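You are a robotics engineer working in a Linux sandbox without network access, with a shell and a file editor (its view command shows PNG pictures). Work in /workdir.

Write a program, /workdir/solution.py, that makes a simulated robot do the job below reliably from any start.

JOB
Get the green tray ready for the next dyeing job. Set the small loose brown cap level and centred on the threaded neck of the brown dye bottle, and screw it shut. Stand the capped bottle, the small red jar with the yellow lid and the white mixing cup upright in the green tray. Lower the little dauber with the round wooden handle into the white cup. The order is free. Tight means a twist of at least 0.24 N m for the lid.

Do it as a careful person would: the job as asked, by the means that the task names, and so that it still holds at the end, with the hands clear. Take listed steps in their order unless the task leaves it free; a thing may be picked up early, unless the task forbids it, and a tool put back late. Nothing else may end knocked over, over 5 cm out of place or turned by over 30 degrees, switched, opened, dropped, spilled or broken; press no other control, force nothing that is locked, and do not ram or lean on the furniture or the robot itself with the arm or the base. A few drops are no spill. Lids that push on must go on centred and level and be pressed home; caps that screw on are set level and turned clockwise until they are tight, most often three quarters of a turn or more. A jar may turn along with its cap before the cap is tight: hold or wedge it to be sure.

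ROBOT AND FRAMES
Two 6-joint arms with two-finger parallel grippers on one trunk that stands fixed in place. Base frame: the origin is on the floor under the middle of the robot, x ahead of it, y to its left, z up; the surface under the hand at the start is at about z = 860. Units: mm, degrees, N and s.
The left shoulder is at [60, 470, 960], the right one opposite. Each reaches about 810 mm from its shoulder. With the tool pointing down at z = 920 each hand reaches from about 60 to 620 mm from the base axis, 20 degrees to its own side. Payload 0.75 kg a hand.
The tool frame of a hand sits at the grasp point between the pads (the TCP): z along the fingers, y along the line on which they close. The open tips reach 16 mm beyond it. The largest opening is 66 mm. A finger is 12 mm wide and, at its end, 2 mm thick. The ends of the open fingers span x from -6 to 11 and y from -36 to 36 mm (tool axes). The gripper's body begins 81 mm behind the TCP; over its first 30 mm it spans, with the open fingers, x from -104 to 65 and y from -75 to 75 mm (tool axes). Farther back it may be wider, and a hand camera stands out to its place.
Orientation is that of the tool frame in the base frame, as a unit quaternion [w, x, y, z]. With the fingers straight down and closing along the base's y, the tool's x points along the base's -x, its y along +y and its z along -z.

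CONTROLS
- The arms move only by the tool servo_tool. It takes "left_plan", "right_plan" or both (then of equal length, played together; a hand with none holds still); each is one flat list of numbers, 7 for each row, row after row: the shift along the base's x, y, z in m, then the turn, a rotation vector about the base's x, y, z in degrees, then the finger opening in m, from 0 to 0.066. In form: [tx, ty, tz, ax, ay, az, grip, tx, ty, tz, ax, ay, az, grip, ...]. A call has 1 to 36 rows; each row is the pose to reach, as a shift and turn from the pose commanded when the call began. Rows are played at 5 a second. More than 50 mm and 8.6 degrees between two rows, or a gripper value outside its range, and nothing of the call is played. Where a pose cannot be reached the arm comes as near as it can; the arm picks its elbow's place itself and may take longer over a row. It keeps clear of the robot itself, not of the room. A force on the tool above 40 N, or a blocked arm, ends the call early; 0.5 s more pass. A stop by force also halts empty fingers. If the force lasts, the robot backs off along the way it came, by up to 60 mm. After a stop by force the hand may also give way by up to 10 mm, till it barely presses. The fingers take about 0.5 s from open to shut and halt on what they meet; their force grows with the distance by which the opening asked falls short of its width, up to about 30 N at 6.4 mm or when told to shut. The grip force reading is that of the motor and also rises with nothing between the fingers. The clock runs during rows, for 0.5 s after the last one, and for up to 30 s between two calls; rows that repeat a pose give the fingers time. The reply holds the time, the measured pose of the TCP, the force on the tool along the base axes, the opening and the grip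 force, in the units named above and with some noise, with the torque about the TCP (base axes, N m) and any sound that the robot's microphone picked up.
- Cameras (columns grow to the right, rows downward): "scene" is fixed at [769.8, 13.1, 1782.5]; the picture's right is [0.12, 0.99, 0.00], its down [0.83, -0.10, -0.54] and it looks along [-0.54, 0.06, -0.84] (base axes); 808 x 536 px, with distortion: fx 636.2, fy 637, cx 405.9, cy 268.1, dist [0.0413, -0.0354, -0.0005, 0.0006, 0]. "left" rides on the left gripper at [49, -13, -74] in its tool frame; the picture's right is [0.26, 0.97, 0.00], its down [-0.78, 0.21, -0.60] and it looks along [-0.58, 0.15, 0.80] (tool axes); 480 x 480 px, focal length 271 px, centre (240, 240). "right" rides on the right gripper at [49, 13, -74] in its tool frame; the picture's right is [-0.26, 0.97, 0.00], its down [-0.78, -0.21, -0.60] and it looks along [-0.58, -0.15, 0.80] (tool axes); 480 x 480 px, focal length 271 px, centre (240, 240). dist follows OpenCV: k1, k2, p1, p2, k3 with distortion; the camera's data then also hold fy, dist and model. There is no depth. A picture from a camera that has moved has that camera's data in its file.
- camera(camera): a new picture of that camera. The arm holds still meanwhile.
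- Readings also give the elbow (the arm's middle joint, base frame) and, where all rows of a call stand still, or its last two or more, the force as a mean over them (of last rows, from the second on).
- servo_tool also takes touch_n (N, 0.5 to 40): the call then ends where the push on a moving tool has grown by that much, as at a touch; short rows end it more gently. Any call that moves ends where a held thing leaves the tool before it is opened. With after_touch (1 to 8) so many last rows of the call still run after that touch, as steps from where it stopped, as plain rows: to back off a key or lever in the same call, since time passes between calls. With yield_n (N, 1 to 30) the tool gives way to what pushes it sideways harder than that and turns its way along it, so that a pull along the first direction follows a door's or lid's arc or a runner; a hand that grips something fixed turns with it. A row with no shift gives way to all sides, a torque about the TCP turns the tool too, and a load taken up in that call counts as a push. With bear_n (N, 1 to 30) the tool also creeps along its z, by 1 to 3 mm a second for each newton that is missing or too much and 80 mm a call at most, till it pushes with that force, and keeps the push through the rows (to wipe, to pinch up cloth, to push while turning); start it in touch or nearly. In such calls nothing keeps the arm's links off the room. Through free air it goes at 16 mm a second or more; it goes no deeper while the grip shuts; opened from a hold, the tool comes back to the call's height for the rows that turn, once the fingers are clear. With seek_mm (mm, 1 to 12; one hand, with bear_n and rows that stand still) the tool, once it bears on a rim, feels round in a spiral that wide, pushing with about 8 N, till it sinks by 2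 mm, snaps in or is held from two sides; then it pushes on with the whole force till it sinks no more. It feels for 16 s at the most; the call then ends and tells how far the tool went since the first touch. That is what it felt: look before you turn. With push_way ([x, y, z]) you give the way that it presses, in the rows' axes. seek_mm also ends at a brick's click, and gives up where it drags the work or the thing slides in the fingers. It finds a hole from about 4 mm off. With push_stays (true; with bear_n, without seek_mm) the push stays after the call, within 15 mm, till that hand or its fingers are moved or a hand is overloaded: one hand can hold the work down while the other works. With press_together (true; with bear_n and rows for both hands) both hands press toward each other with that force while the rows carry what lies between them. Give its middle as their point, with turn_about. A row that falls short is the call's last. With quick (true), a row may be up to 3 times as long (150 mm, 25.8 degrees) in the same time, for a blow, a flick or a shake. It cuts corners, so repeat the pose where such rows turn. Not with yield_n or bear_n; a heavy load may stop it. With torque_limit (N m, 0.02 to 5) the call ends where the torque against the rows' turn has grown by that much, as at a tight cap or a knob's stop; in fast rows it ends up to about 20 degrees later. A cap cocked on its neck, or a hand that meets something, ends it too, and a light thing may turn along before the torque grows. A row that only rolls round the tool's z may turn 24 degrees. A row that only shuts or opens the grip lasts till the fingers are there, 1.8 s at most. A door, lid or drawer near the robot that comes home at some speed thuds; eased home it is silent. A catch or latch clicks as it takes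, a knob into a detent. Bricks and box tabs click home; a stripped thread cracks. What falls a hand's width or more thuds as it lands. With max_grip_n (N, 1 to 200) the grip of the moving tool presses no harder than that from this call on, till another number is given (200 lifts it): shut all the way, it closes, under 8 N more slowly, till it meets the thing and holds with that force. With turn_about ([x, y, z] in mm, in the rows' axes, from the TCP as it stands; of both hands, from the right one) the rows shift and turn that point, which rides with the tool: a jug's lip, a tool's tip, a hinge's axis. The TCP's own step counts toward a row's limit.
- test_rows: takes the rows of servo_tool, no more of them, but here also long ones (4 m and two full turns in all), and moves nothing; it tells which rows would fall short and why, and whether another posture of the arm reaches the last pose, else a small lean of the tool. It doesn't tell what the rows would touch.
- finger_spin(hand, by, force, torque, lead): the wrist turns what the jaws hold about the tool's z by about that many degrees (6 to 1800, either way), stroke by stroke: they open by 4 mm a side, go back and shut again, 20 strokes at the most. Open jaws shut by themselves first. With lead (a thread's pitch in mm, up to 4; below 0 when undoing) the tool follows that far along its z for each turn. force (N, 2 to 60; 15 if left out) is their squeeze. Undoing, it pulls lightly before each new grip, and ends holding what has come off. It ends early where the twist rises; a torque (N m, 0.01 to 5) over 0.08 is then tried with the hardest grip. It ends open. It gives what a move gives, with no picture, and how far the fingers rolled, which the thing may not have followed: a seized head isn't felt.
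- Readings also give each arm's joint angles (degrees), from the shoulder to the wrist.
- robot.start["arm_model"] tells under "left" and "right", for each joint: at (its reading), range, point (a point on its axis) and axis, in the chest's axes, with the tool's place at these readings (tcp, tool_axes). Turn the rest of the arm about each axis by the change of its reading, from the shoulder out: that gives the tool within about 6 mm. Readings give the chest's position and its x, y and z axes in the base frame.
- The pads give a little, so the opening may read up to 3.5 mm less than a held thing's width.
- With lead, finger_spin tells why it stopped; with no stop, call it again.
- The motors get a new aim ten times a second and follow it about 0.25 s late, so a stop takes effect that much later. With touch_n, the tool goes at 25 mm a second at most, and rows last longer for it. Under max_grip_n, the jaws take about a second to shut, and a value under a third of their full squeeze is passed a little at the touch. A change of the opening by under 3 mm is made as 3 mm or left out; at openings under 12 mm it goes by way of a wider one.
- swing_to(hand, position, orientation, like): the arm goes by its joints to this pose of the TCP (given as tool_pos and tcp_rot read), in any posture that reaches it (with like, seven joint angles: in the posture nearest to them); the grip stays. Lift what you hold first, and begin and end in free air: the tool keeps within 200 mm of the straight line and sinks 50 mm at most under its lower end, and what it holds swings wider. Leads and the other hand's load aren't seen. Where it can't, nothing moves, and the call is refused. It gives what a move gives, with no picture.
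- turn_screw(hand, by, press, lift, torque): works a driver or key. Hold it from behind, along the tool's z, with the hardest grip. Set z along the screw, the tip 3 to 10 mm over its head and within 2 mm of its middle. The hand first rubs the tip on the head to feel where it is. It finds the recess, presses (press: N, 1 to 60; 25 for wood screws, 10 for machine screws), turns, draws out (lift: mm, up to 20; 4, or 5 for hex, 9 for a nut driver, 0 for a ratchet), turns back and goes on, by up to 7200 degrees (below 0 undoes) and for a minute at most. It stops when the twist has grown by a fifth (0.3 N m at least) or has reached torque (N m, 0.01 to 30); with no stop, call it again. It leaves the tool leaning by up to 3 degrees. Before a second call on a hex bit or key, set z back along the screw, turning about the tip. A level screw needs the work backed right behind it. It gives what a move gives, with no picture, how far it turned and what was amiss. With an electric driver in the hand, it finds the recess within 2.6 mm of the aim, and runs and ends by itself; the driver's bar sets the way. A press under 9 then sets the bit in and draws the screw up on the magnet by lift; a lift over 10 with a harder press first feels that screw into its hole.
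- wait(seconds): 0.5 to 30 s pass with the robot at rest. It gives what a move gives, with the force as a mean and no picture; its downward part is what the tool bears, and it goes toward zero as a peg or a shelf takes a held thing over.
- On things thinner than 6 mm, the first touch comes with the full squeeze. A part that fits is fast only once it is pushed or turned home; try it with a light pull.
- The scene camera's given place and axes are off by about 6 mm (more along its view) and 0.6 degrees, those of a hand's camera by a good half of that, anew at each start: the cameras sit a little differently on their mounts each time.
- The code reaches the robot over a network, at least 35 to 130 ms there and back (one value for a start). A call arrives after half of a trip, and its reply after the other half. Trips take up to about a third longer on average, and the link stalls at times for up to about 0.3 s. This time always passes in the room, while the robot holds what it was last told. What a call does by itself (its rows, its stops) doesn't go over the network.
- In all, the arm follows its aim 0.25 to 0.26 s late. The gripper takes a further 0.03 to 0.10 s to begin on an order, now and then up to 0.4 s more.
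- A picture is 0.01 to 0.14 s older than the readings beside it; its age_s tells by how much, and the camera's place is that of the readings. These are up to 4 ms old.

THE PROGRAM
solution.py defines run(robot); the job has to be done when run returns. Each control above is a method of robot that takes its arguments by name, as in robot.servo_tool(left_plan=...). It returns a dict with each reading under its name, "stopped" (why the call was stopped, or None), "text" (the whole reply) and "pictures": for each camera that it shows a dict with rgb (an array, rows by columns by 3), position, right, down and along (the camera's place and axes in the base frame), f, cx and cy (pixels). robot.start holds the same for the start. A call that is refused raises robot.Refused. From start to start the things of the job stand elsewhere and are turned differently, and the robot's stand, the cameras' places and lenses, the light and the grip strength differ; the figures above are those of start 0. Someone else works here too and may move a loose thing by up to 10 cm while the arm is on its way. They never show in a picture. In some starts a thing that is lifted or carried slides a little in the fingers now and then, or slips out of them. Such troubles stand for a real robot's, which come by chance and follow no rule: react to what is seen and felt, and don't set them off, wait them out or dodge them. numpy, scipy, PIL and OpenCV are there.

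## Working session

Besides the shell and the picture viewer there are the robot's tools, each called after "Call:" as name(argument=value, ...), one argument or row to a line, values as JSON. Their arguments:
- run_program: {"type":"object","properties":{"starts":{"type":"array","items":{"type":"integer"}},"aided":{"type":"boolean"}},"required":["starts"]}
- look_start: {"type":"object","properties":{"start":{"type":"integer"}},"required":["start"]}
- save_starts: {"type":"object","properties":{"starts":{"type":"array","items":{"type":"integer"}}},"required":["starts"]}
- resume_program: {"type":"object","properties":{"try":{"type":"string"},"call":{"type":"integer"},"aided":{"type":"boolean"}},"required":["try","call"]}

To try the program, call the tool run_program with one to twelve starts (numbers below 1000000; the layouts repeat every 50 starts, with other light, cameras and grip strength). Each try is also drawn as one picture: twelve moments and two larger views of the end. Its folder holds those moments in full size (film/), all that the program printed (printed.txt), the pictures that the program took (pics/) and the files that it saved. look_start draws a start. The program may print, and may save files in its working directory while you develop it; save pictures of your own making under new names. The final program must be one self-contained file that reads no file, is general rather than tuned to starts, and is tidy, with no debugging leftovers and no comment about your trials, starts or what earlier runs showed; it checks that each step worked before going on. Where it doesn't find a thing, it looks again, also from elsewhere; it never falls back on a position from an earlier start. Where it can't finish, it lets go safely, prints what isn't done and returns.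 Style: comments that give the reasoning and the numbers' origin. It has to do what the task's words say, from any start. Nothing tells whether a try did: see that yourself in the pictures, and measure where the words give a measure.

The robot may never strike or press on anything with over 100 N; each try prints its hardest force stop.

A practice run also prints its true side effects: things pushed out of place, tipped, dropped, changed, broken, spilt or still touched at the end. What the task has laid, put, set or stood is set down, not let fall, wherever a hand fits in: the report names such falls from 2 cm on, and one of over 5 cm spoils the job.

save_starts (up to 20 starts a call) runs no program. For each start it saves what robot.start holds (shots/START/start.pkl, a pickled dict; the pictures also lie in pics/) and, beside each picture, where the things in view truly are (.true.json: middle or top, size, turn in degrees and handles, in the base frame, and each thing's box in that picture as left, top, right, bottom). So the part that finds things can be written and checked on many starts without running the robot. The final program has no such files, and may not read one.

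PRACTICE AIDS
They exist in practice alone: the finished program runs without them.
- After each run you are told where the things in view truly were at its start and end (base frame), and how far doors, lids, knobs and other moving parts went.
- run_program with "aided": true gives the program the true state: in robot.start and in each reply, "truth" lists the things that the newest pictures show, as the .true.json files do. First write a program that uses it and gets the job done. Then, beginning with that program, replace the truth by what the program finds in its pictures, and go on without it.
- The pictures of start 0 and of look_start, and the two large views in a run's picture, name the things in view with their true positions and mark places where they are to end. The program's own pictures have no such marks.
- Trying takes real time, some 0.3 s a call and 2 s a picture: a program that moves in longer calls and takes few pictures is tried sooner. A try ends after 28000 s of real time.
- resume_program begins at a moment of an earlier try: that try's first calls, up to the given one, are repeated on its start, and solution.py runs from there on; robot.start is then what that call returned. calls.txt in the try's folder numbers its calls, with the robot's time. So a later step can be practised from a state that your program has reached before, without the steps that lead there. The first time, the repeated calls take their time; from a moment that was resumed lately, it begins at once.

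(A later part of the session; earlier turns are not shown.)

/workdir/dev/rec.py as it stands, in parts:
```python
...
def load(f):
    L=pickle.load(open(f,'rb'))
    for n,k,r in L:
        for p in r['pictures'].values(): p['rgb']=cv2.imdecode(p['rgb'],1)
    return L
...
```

Call:
run_program(
  starts=[45,46,47,48,49],
)

```text
start 45: the program ran to its end; ended at 567 s after 316 calls; force stops 0; side effects: none; picture: runs/046_start45/film.png
truly, at the start (base frame, mm): leather dye bottle middle [439.0, -17.0, 924.0], turned 96.0 degrees; finished work tray top [405.0, -190.0, 863.0], turned 90.0 degrees; shoe cream jar middle [551.0, 149.0, 890.0], turned -169.0 degrees; mixing cup middle [381.0, -404.0, 898.0], turned 93.0 degrees; polish dauber middle [262.0, -204.0, 895.0], turned -25.0 degrees; finished work tray middle [405.0, -190.0, 872.0], turned 90.0 degrees; lid middle [260.0, -90.0, 868.0], turned 90.0 degrees; polish tin middle [520.0, -260.0, 872.0], turned -61.0 degrees; polish tin middle [520.0, -345.0, 872.0], turned -25.0 degrees; dusty shoe middle [551.0, 570.0, 902.0], turned -86.0 degrees; buckle drawer middle [385.0, 485.0, 740.0], slid to 0.0 (shut 0.0, open 336.0); open polish tin middle [530.0, -60.0, 867.0], turned -90.0 degrees; brush drawer middle [385.0, -453.0, 740.0], slid to 0.0 (shut 0.0, open 336.0)
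truly, at the end (base frame, mm): leather dye bottle middle [405.0, -109.0, 928.0], turned 93.0 degrees; finished work tray top [405.0, -190.0, 863.0], turned 90.0 degrees; shoe cream jar middle [407.0, -185.0, 894.0], turned 130.0 degrees; mixing cup middle [405.0, -260.0, 902.0], turned 123.0 degrees; polish dauber middle [406.0, -259.0, 903.0], turned -38.0 degrees; polish tin middle [520.0, -345.0, 872.0], turned -25.0 degrees; polish tin middle [520.0, -260.0, 872.0], turned -61.0 degrees; finished work tray middle [405.0, -190.0, 872.0], turned 90.0 degrees; lid middle [405.0, -109.0, 988.0], turned 174.0 degrees
truly, parts that move: buckle drawer slides from 0 (shut) to 336 (open) mm: 0 at the start, 0 to 0 on the way, 0 at the end; brush drawer slides from 0 (shut) to 336 (open) mm: 0 at the start, 0 to 0 on the way, 0 at the end; polish drawer slides from 0 (shut) to 336 (open) mm: 0 at the start, 0 to 0 on the way, 0 at the end; sealer timer dial turns from 0 (shut) to 180 (open) degrees: 0 at the start, 0 to 0 on the way, 0 at the end; foil stamper switch turns from 0 (shut) to 70 (open) degrees: 0 at the start, 0 to 0 on the way, 0 at the end; foil stamper ram slides from 0 (shut) to 40 (open) mm: 0 at the start, 0 to 0 on the way, 0 at the end; heel tip drawer slides from 0 (shut) to 336 (open) mm: 0 at the start, 0 to 0 on the way, 0 at the end; dye drawer slides from 0 (shut) to 336 (open) mm: 0 at the start, 0 to 0 on the way, 0 at the end
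Done: bottle shut tight; bottle, jar and cup in the tray; dauber in the cup.

start 46: the program ran to its end; ended at 545 s after 302 calls; force stops 0; side effects: none; picture: runs/046_start46/film.png
truly, at the start (base frame, mm): leather dye bottle middle [395.0, 177.0, 924.0], turned -16.0 degrees; finished work tray top [505.0, -93.0, 863.0], turned 90.0 degrees; shoe cream jar middle [545.0, 316.0, 890.0], turned 118.0 degrees; mixing cup middle [402.0, -304.0, 898.0], turned -54.0 degrees; polish dauber middle [401.0, -100.0, 895.0], turned 72.0 degrees; lid middle [360.0, 7.0, 868.0], turned 90.0 degrees; finished work tray middle [505.0, -93.0, 872.0], turned 90.0 degrees; open polish tin middle [630.0, 37.0, 867.0], turned -90.0 degrees; polish drawer middle [485.0, 166.0, 740.0], slid to 0.0 (shut 0.0, open 336.0)
truly, at the end (base frame, mm): leather dye bottle middle [505.0, -168.0, 928.0], turned -55.0 degrees; finished work tray top [505.0, -92.0, 863.0], turned 90.0 degrees; shoe cream jar middle [503.0, -9.0, 894.0], turned 89.0 degrees; mixing cup middle [499.0, -98.0, 902.0], turned -38.0 degrees; polish dauber middle [502.0, -95.0, 903.0], turned 63.0 degrees; lid middle [505.0, -168.0, 988.0], turned 163.0 degrees
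truly, parts that move: polish drawer slides from 0 (shut) to 336 (open) mm: 0 at the start, 0 to 0 on the way, 0 at the end; sealer timer dial turns from 0 (shut) to 180 (open) degrees: 0 at the start, 0 to 0 on the way, 0 at the end; foil stamper switch turns from 0 (shut) to 70 (open) degrees: 0 at the start, 0 to 0 on the way, 0 at the end; sealer arm turns from 0 (shut) to 38 (open) degrees: -0 at the start, -0 to -0 on the way, -0 at the end; brush drawer slides from 0 (shut) to 336 (open) mm: 0 at the start, 0 to 0 on the way, 0 at the end; dye drawer slides from 0 (shut) to 336 (open) mm: 0 at the start, 0 to 0 on the way, 0 at the end; heel tip drawer slides from 0 (shut) to 336 (open) mm: 0 at the start, 0 to 0 on the way, 0 at the end
Done: bottle shut tight; bottle, jar and cup in the tray; dauber in the cup.

start 47: the program ran to its end; ended at 477 s after 270 calls; force stops 0; side effects: none; picture: runs/046_start47/film.png
truly, at the start (base frame, mm): leather dye bottle middle [272.0, -4.0, 924.0], turned -52.0 degrees; finished work tray top [405.0, -215.0, 863.0], turned 90.0 degrees; shoe cream jar middle [436.0, -15.0, 890.0], turned -25.0 degrees; mixing cup middle [266.0, -402.0, 898.0], turned 147.0 degrees; polish dauber middle [253.0, -215.0, 895.0], turned -1.0 degrees; finished work tray middle [405.0, -215.0, 872.0], turned 90.0 degrees; polish tin middle [520.0, -370.0, 872.0], turned -25.0 degrees; polish tin middle [520.0, -285.0, 872.0], turned -61.0 degrees; lid middle [260.0, -115.0, 868.0], turned 90.0 degrees; dusty shoe middle [551.0, 570.0, 902.0], turned -86.0 degrees; buckle drawer middle [385.0, 484.0, 740.0], slid to 0.0 (shut 0.0, open 336.0); brush drawer middle [385.0, -453.0, 740.0], slid to 0.0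 (shut 0.0, open 336.0)
truly, at the end (base frame, mm): leather dye bottle middle [405.0, -135.0, 928.0], turned -74.0 degrees; finished work tray top [405.0, -215.0, 863.0], turned 90.0 degrees; shoe cream jar middle [404.0, -213.0, 894.0], turned -39.0 degrees; mixing cup middle [400.0, -288.0, 902.0], turned 170.0 degrees; polish dauber middle [402.0, -287.0, 903.0], turned -32.0 degrees; polish tin middle [520.0, -370.0, 872.0], turned -25.0 degrees; dusty shoe middle [551.0, 570.0, 902.0], turned -86.0 degrees; lid middle [405.0, -135.0, 988.0], turned -145.0 degrees; finished work tray middle [405.0, -215.0, 872.0], turned 90.0 degrees; polish tin middle [520.0, -285.0, 872.0], turned -61.0 degrees; brush drawer middle [385.0, -453.0, 740.0], slid to 0.0 (shut 0.0, open 336.0); buckle drawer middle [385.0, 484.0, 740.0], slid to 0.0 (shut 0.0, open 336.0)
truly, parts that move: buckle drawer slides from 0 (shut) to 336 (open) mm: 0 at the start, 0 to 0 on the way, 0 at the end; brush drawer slides from 0 (shut) to 336 (open) mm: 0 at the start, 0 to 0 on the way, 0 at the end; polish drawer slides from 0 (shut) to 336 (open) mm: 0 at the start, 0 to 0 on the way, 0 at the end; sealer timer dial turns from 0 (shut) to 180 (open) degrees: 0 at the start, 0 to 0 on the way, 0 at the end; heel tip drawer slides from 0 (shut) to 336 (open) mm: 0 at the start, 0 to 0 on the way, 0 at the end; dye drawer slides from 0 (shut) to 336 (open) mm: 0 at the start, 0 to 0 on the way, 0 at the end
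Done: bottle shut tight; bottle, jar and cup in the tray; dauber in the cup.

start 48: the program ran to its end; ended at 608 s after 303 calls; force stops 0; side effects: none; picture: runs/046_start48/film.png
truly, at the start (base frame, mm): leather dye bottle middle [231.0, 130.0, 924.0], turned -101.0 degrees; finished work tray top [405.0, -183.0, 863.0], turned 90.0 degrees; shoe cream jar middle [453.0, 203.0, 890.0], turned 140.0 degrees; mixing cup middle [247.0, -407.0, 898.0], turned 15.0 degrees; polish dauber middle [241.0, -169.0, 895.0], turned 139.0 degrees; finished work tray middle [405.0, -183.0, 872.0], turned 90.0 degrees; lid middle [260.0, -83.0, 868.0], turned 90.0 degrees; polish tin middle [520.0, -338.0, 872.0], turned -25.0 degrees; dusty shoe middle [551.0, 670.0, 902.0], turned -86.0 degrees; polish tin middle [520.0, -253.0, 872.0], turned -61.0 degrees; card holder middle [730.0, 450.0, 862.0], turned -95.0 degrees; open polish tin middle [530.0, -53.0, 867.0], turned -90.0 degrees; stiffened felt disc middle [685.0, 686.0, 861.0], turned -90.0 degrees
truly, at the end (base frame, mm): leather dye bottle middle [406.0, -181.0, 928.0], turned -136.0 degrees; finished work tray top [405.0, -183.0, 863.0], turned 90.0 degrees; shoe cream jar middle [405.0, -103.0, 894.0], turned 105.0 degrees; mixing cup middle [405.0, -265.0, 902.0], turned 17.0 degrees; polish dauber middle [407.0, -265.0, 903.0], turned 111.0 degrees; lid middle [406.0, -181.0, 988.0], turned 141.0 degrees; polish tin middle [520.0, -338.0, 872.0], turned -25.0 degrees; polish tin middle [520.0, -253.0, 872.0], turned -61.0 degrees; finished work tray middle [405.0, -183.0, 872.0], turned 90.0 degrees
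truly, parts that move: polish drawer slides from 0 (shut) to 336 (open) mm: 0 at the start, 0 to 0 on the way, 0 at the end; brush drawer slides from 0 (shut) to 336 (open) mm: 0 at the start, 0 to 0 on the way, 0 at the end; sealer timer dial turns from 0 (shut) to 180 (open) degrees: 0 at the start, 0 to 0 on the way, 0 at the end; dye drawer slides from 0 (shut) to 336 (open) mm: 0 at the start, 0 to 0 on the way, 0 at the end; foil stamper switch turns from 0 (shut) to 70 (open) degrees: 0 at the start, 0 to 0 on the way, 0 at the end; foil stamper ram slides from 0 (shut) to 40 (open) mm: 0 at the start, 0 to 0 on the way, 0 at the end; sealer arm turns from 0 (shut) to 38 (open) degrees: -0 at the start, -0 to -0 on the way, -0 at the end; heel tip drawer slides from 0 (shut) to 336 (open) mm: 0 at the start, 0 to 0 on the way, 0 at the end
Looking again: the jar is not seen where it should be.
Done: bottle shut tight; bottle, jar and cup in the tray; dauber in the cup.

start 49: the program ran to its end; ended at 598 s after 303 calls; force stops 0; side effects: none; picture: runs/046_start49/film.png
truly, at the start (base frame, mm): leather dye bottle middle [434.0, 112.0, 924.0], turned -103.0 degrees; finished work tray top [405.0, -73.0, 863.0], turned 90.0 degrees; shoe cream jar middle [483.0, 221.0, 890.0], turned -67.0 degrees; mixing cup middle [238.0, -268.0, 898.0], turned -75.0 degrees; polish dauber middle [256.0, -41.0, 895.0], turned -147.0 degrees; lid middle [260.0, 27.0, 868.0], turned 90.0 degrees; finished work tray middle [405.0, -73.0, 872.0], turned 90.0 degrees; polish tin middle [520.0, -228.0, 872.0], turned -25.0 degrees; polish tin middle [520.0, -143.0, 872.0], turned -61.0 degrees; open polish tin middle [530.0, 57.0, 867.0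], turned -90.0 degrees; brush drawer middle [385.0, -353.0, 740.0], slid to 0.0 (shut 0.0, open 336.0); polish drawer middle [385.0, 116.0, 740.0], slid to 0.0 (shut 0.0, open 336.0)
truly, at the end (base frame, mm): leather dye bottle middle [405.0, 6.0, 928.0], turned -113.0 degrees; finished work tray top [405.0, -73.0, 863.0], turned 90.0 degrees; shoe cream jar middle [406.0, -70.0, 894.0], turned -94.0 degrees; mixing cup middle [404.0, -144.0, 902.0], turned -69.0 degrees; polish dauber middle [405.0, -143.0, 903.0], turned -168.0 degrees; dusty shoe middle [551.0, 670.0, 902.0], turned -86.0 degrees; polish tin middle [520.0, -228.0, 872.0], turned -25.0 degrees
truly, parts that move: brush drawer slides from 0 (shut) to 336 (open) mm: 0 at the start, 0 to 0 on the way, 0 at the end; polish drawer slides from 0 (shut) to 336 (open) mm: 0 at the start, 0 to 0 on the way, 0 at the end; sealer timer dial turns from 0 (shut) to 180 (open) degrees: 0 at the start, 0 to 0 on the way, 0 at the end; foil stamper switch turns from 0 (shut) to 70 (open) degrees: 0 at the start, 0 to 0 on the way, 0 at the end; dye drawer slides from 0 (shut) to 336 (open) mm: 0 at the start, 0 to 0 on the way, 0 at the end; foil stamper ram slides from 0 (shut) to 40 (open) mm: 0 at the start, 0 to 0 on the way, 0 at the end; heel tip drawer slides from 0 (shut) to 336 (open) mm: 0 at the start, 0 to 0 on the way, 0 at the end; sealer arm turns from 0 (shut) to 38 (open) degrees: -0 at the start, -0 to -0 on the way, -0 at the end
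Looking again: the jar is not seen where it should be.
Done: bottle shut tight; bottle, jar and cup in the tray; dauber in the cup.
```

```bash
cd /workdir && cat > dev/t51.py <<'E'
import cv2,glob,json,numpy as np
B={40:(406,53),41:(414,35),42:(405,-71),43:(406,-164),44:(405,-14),45:(405,-109),46:(505,-168),47:(405,-135),48:(406,-181),49:(405,6)}
T={40:(405,50),41:(419,-50),42:(405,-71),43:(405,-165),44:(405,-14),45:(405,-190),46:(505,-92),47:(405,-215),48:(405,-183),49:(405,-73)}
ims=[]
for s in B:
    d=glob.glob(f'/workdir/runs/04[56]_start{s}')[0]
    f=sorted(glob.glob(d+'/pics/*_scene.png'))[-1]; c=json.load(open(d+'/pics/000_scene.json'))
    p=np.r_[T[s],915]-c['position']; u=c['cx']+c['f']*(p@c['right'])/(p@c['along']); v=c['cy']+c['f']*(p@c['down'])/(p@c['along'])
    im=cv2.imread(f); im=cv2.getRectSubPix(im,(200,200),(float(u),float(v))); im=cv2.resize(im,(380,380),interpolation=cv2.INTER_CUBIC)
    cv2.putText(im,str(s),(5,25),0,0.9,(0,0,255),2); ims.append(im)
cv2.imwrite('/workdir/dev/v.png',np.vstack([np.hstack(ims[:5]),np.hstack(ims[5:])]))
E
dev/py t51.py; for d in 045_start42 046_start48 046_start49; do echo $d $(ls runs/$d/pics | grep scene.png | tr '\n' ' '); done; md5sum solution.py runs/046_start49/solution.py runs/045_start40/solution.py
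```

```text
045_start42 000_scene.png 004_scene.png 037_scene.png 060_scene.png 076_scene.png 083_scene.png 114_scene.png 135_scene.png 148_scene.png 166_scene.png 181_scene.png 193_scene.png 206_scene.png 236_scene.png 246_scene.png 269_scene.png 293_scene.png 304_scene.png
046_start48 000_scene.png 004_scene.png 041_scene.png 072_scene.png 102_scene.png 115_scene.png 136_scene.png 151_scene.png 168_scene.png 181_scene.png 193_scene.png 206_scene.png 241_scene.png 248_scene.png 272_scene.png 299_scene.png 311_scene.png
046_start49 000_scene.png 004_scene.png 040_scene.png 073_scene.png 103_scene.png 117_scene.png 138_scene.png 151_scene.png 169_scene.png 183_scene.png 201_scene.png 215_scene.png 248_scene.png 255_scene.png 280_scene.png 301_scene.png 312_scene.png
9030ed502bc2bf1f539b4d69b7561dba  solution.py
9030ed502bc2bf1f539b4d69b7561dba  runs/046_start49/solution.py
9030ed502bc2bf1f539b4d69b7561dba  runs/045_start40/solution.py
```

View /workdir/dev/v.png

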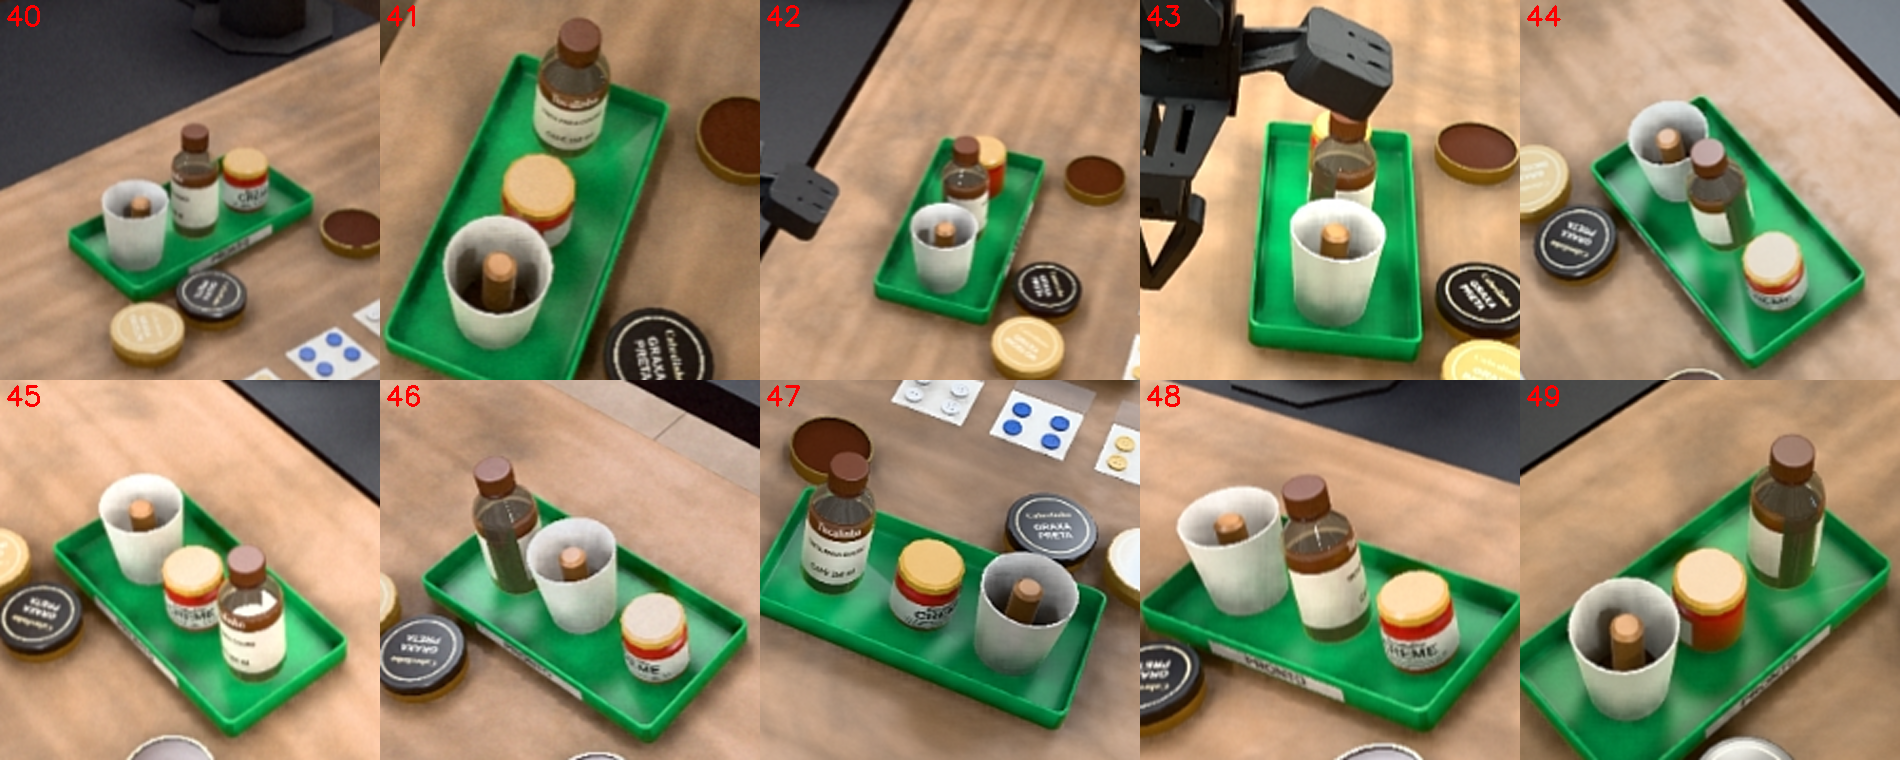

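```bash
cd /workdir && for d in 045_start42 046_start48 046_start49; do echo $d $(ls runs/$d/pics | grep png | sed -n 13,42p | sed 's/.png//' | tr '\n' ' '); done; cat > dev/t52.py <<'E'
import cv2,numpy as np
R={'045_start42':['004','076','083'],'046_start48':['004','041','072'],'046_start49':['004','040','073']}
rows=[]
for d,ns in R.items():
    row=[]
    for n in ns:
        im=cv2.resize(cv2.imread(f'/workdir/runs/{d}/pics/{n}_scene.png'),(560,372)); cv2.putText(im,d[-2:]+' '+n,(5,25),0,0.9,(0,0,255),2); row.append(im)
    rows.append(np.hstack(row))
cv2.imwrite('/workdir/dev/v.png',np.vstack(rows))
E
dev/py t52.py
```

```text
045_start42 028_right 031_right 036_left 037_scene 039_left 045_left 048_left 050_left 052_left 055_left 057_left 059_left 060_scene 071_left 075_right 076_scene 079_right 083_scene 085_left 087_left 090_left 092_left 094_left 098_right 100_right 103_right 105_right 107_right 113_right 114_scene
046_start48 030_right 032_right 037_left 041_scene 043_left 046_left 048_left 051_left 053_left 057_right 059_right 062_right 064_right 067_right 071_left 072_scene 074_left 079_left 082_left 084_left 086_left 088_left 090_left 093_left 095_left 097_left 099_left 101_left 102_scene 111_left
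046_start49 028_right 031_right 036_left 040_scene 042_left 045_left 047_left 050_left 052_left 056_right 058_right 061_right 063_right 066_right 072_left 073_scene 075_left 080_left 083_left 085_left 087_left 089_left 091_left 093_left 096_left 098_left 100_left 102_left 103_scene 112_left
```

View /workdir/dev/v.png

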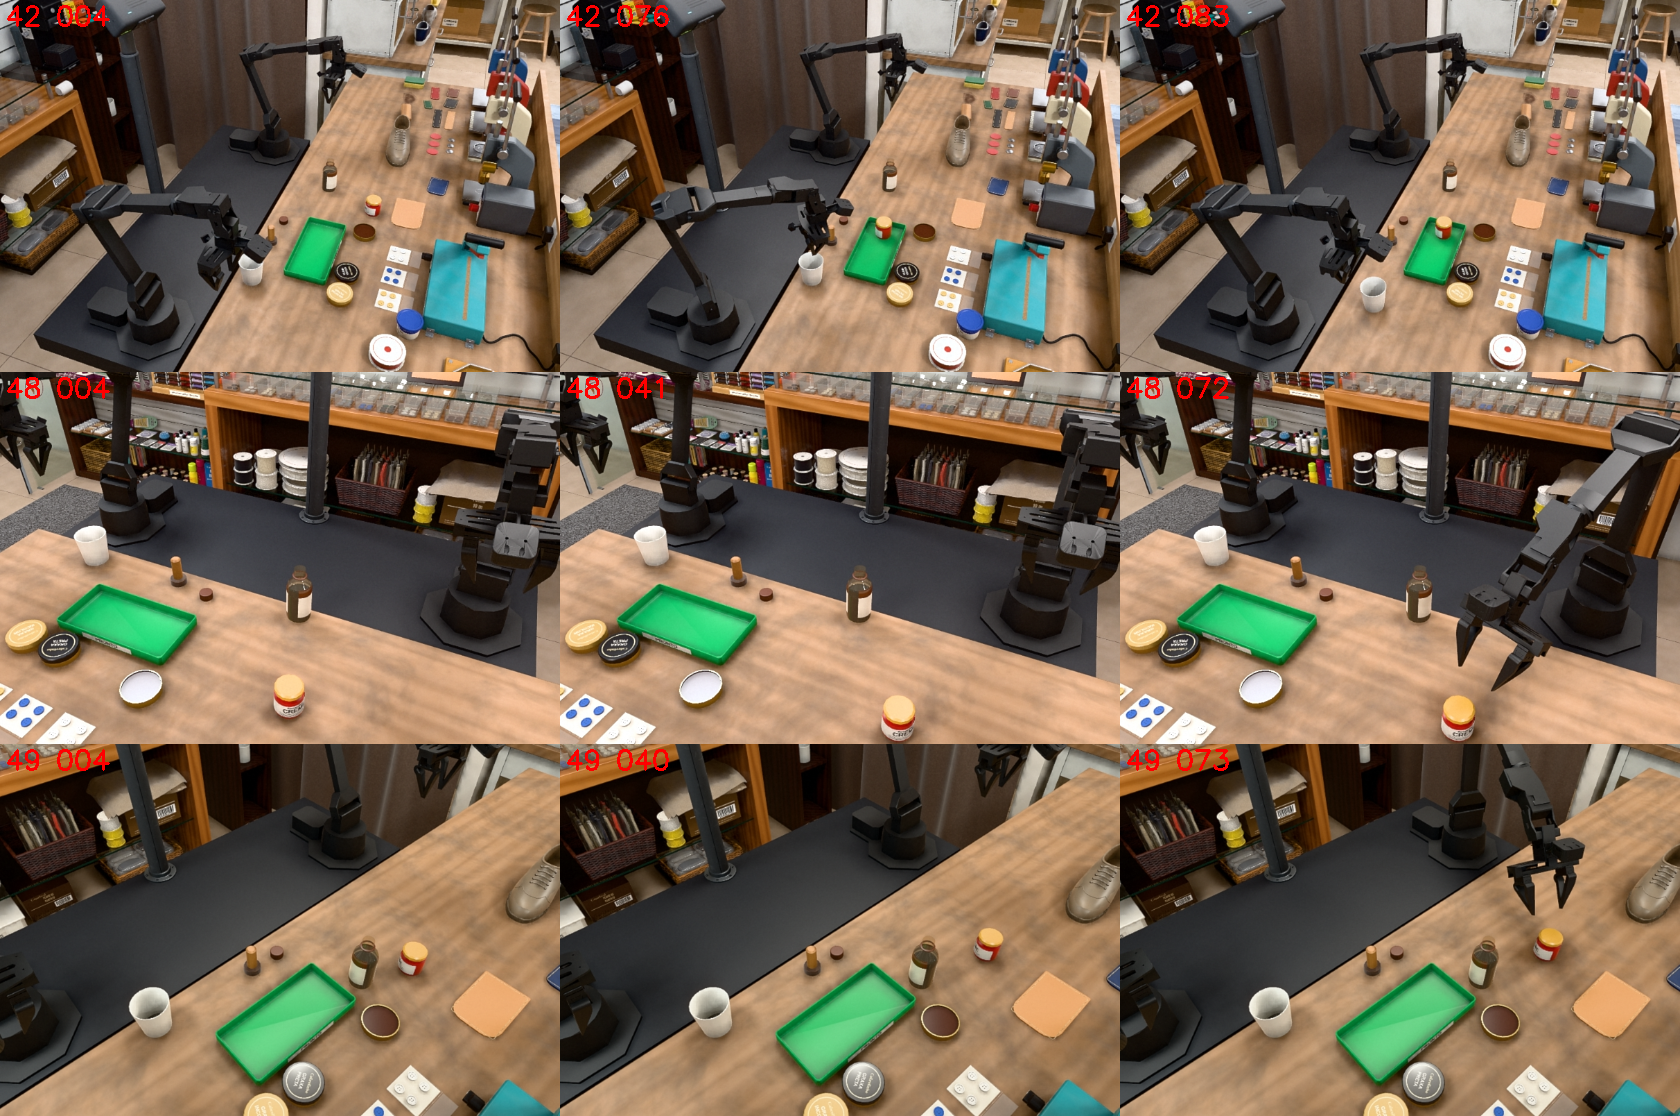

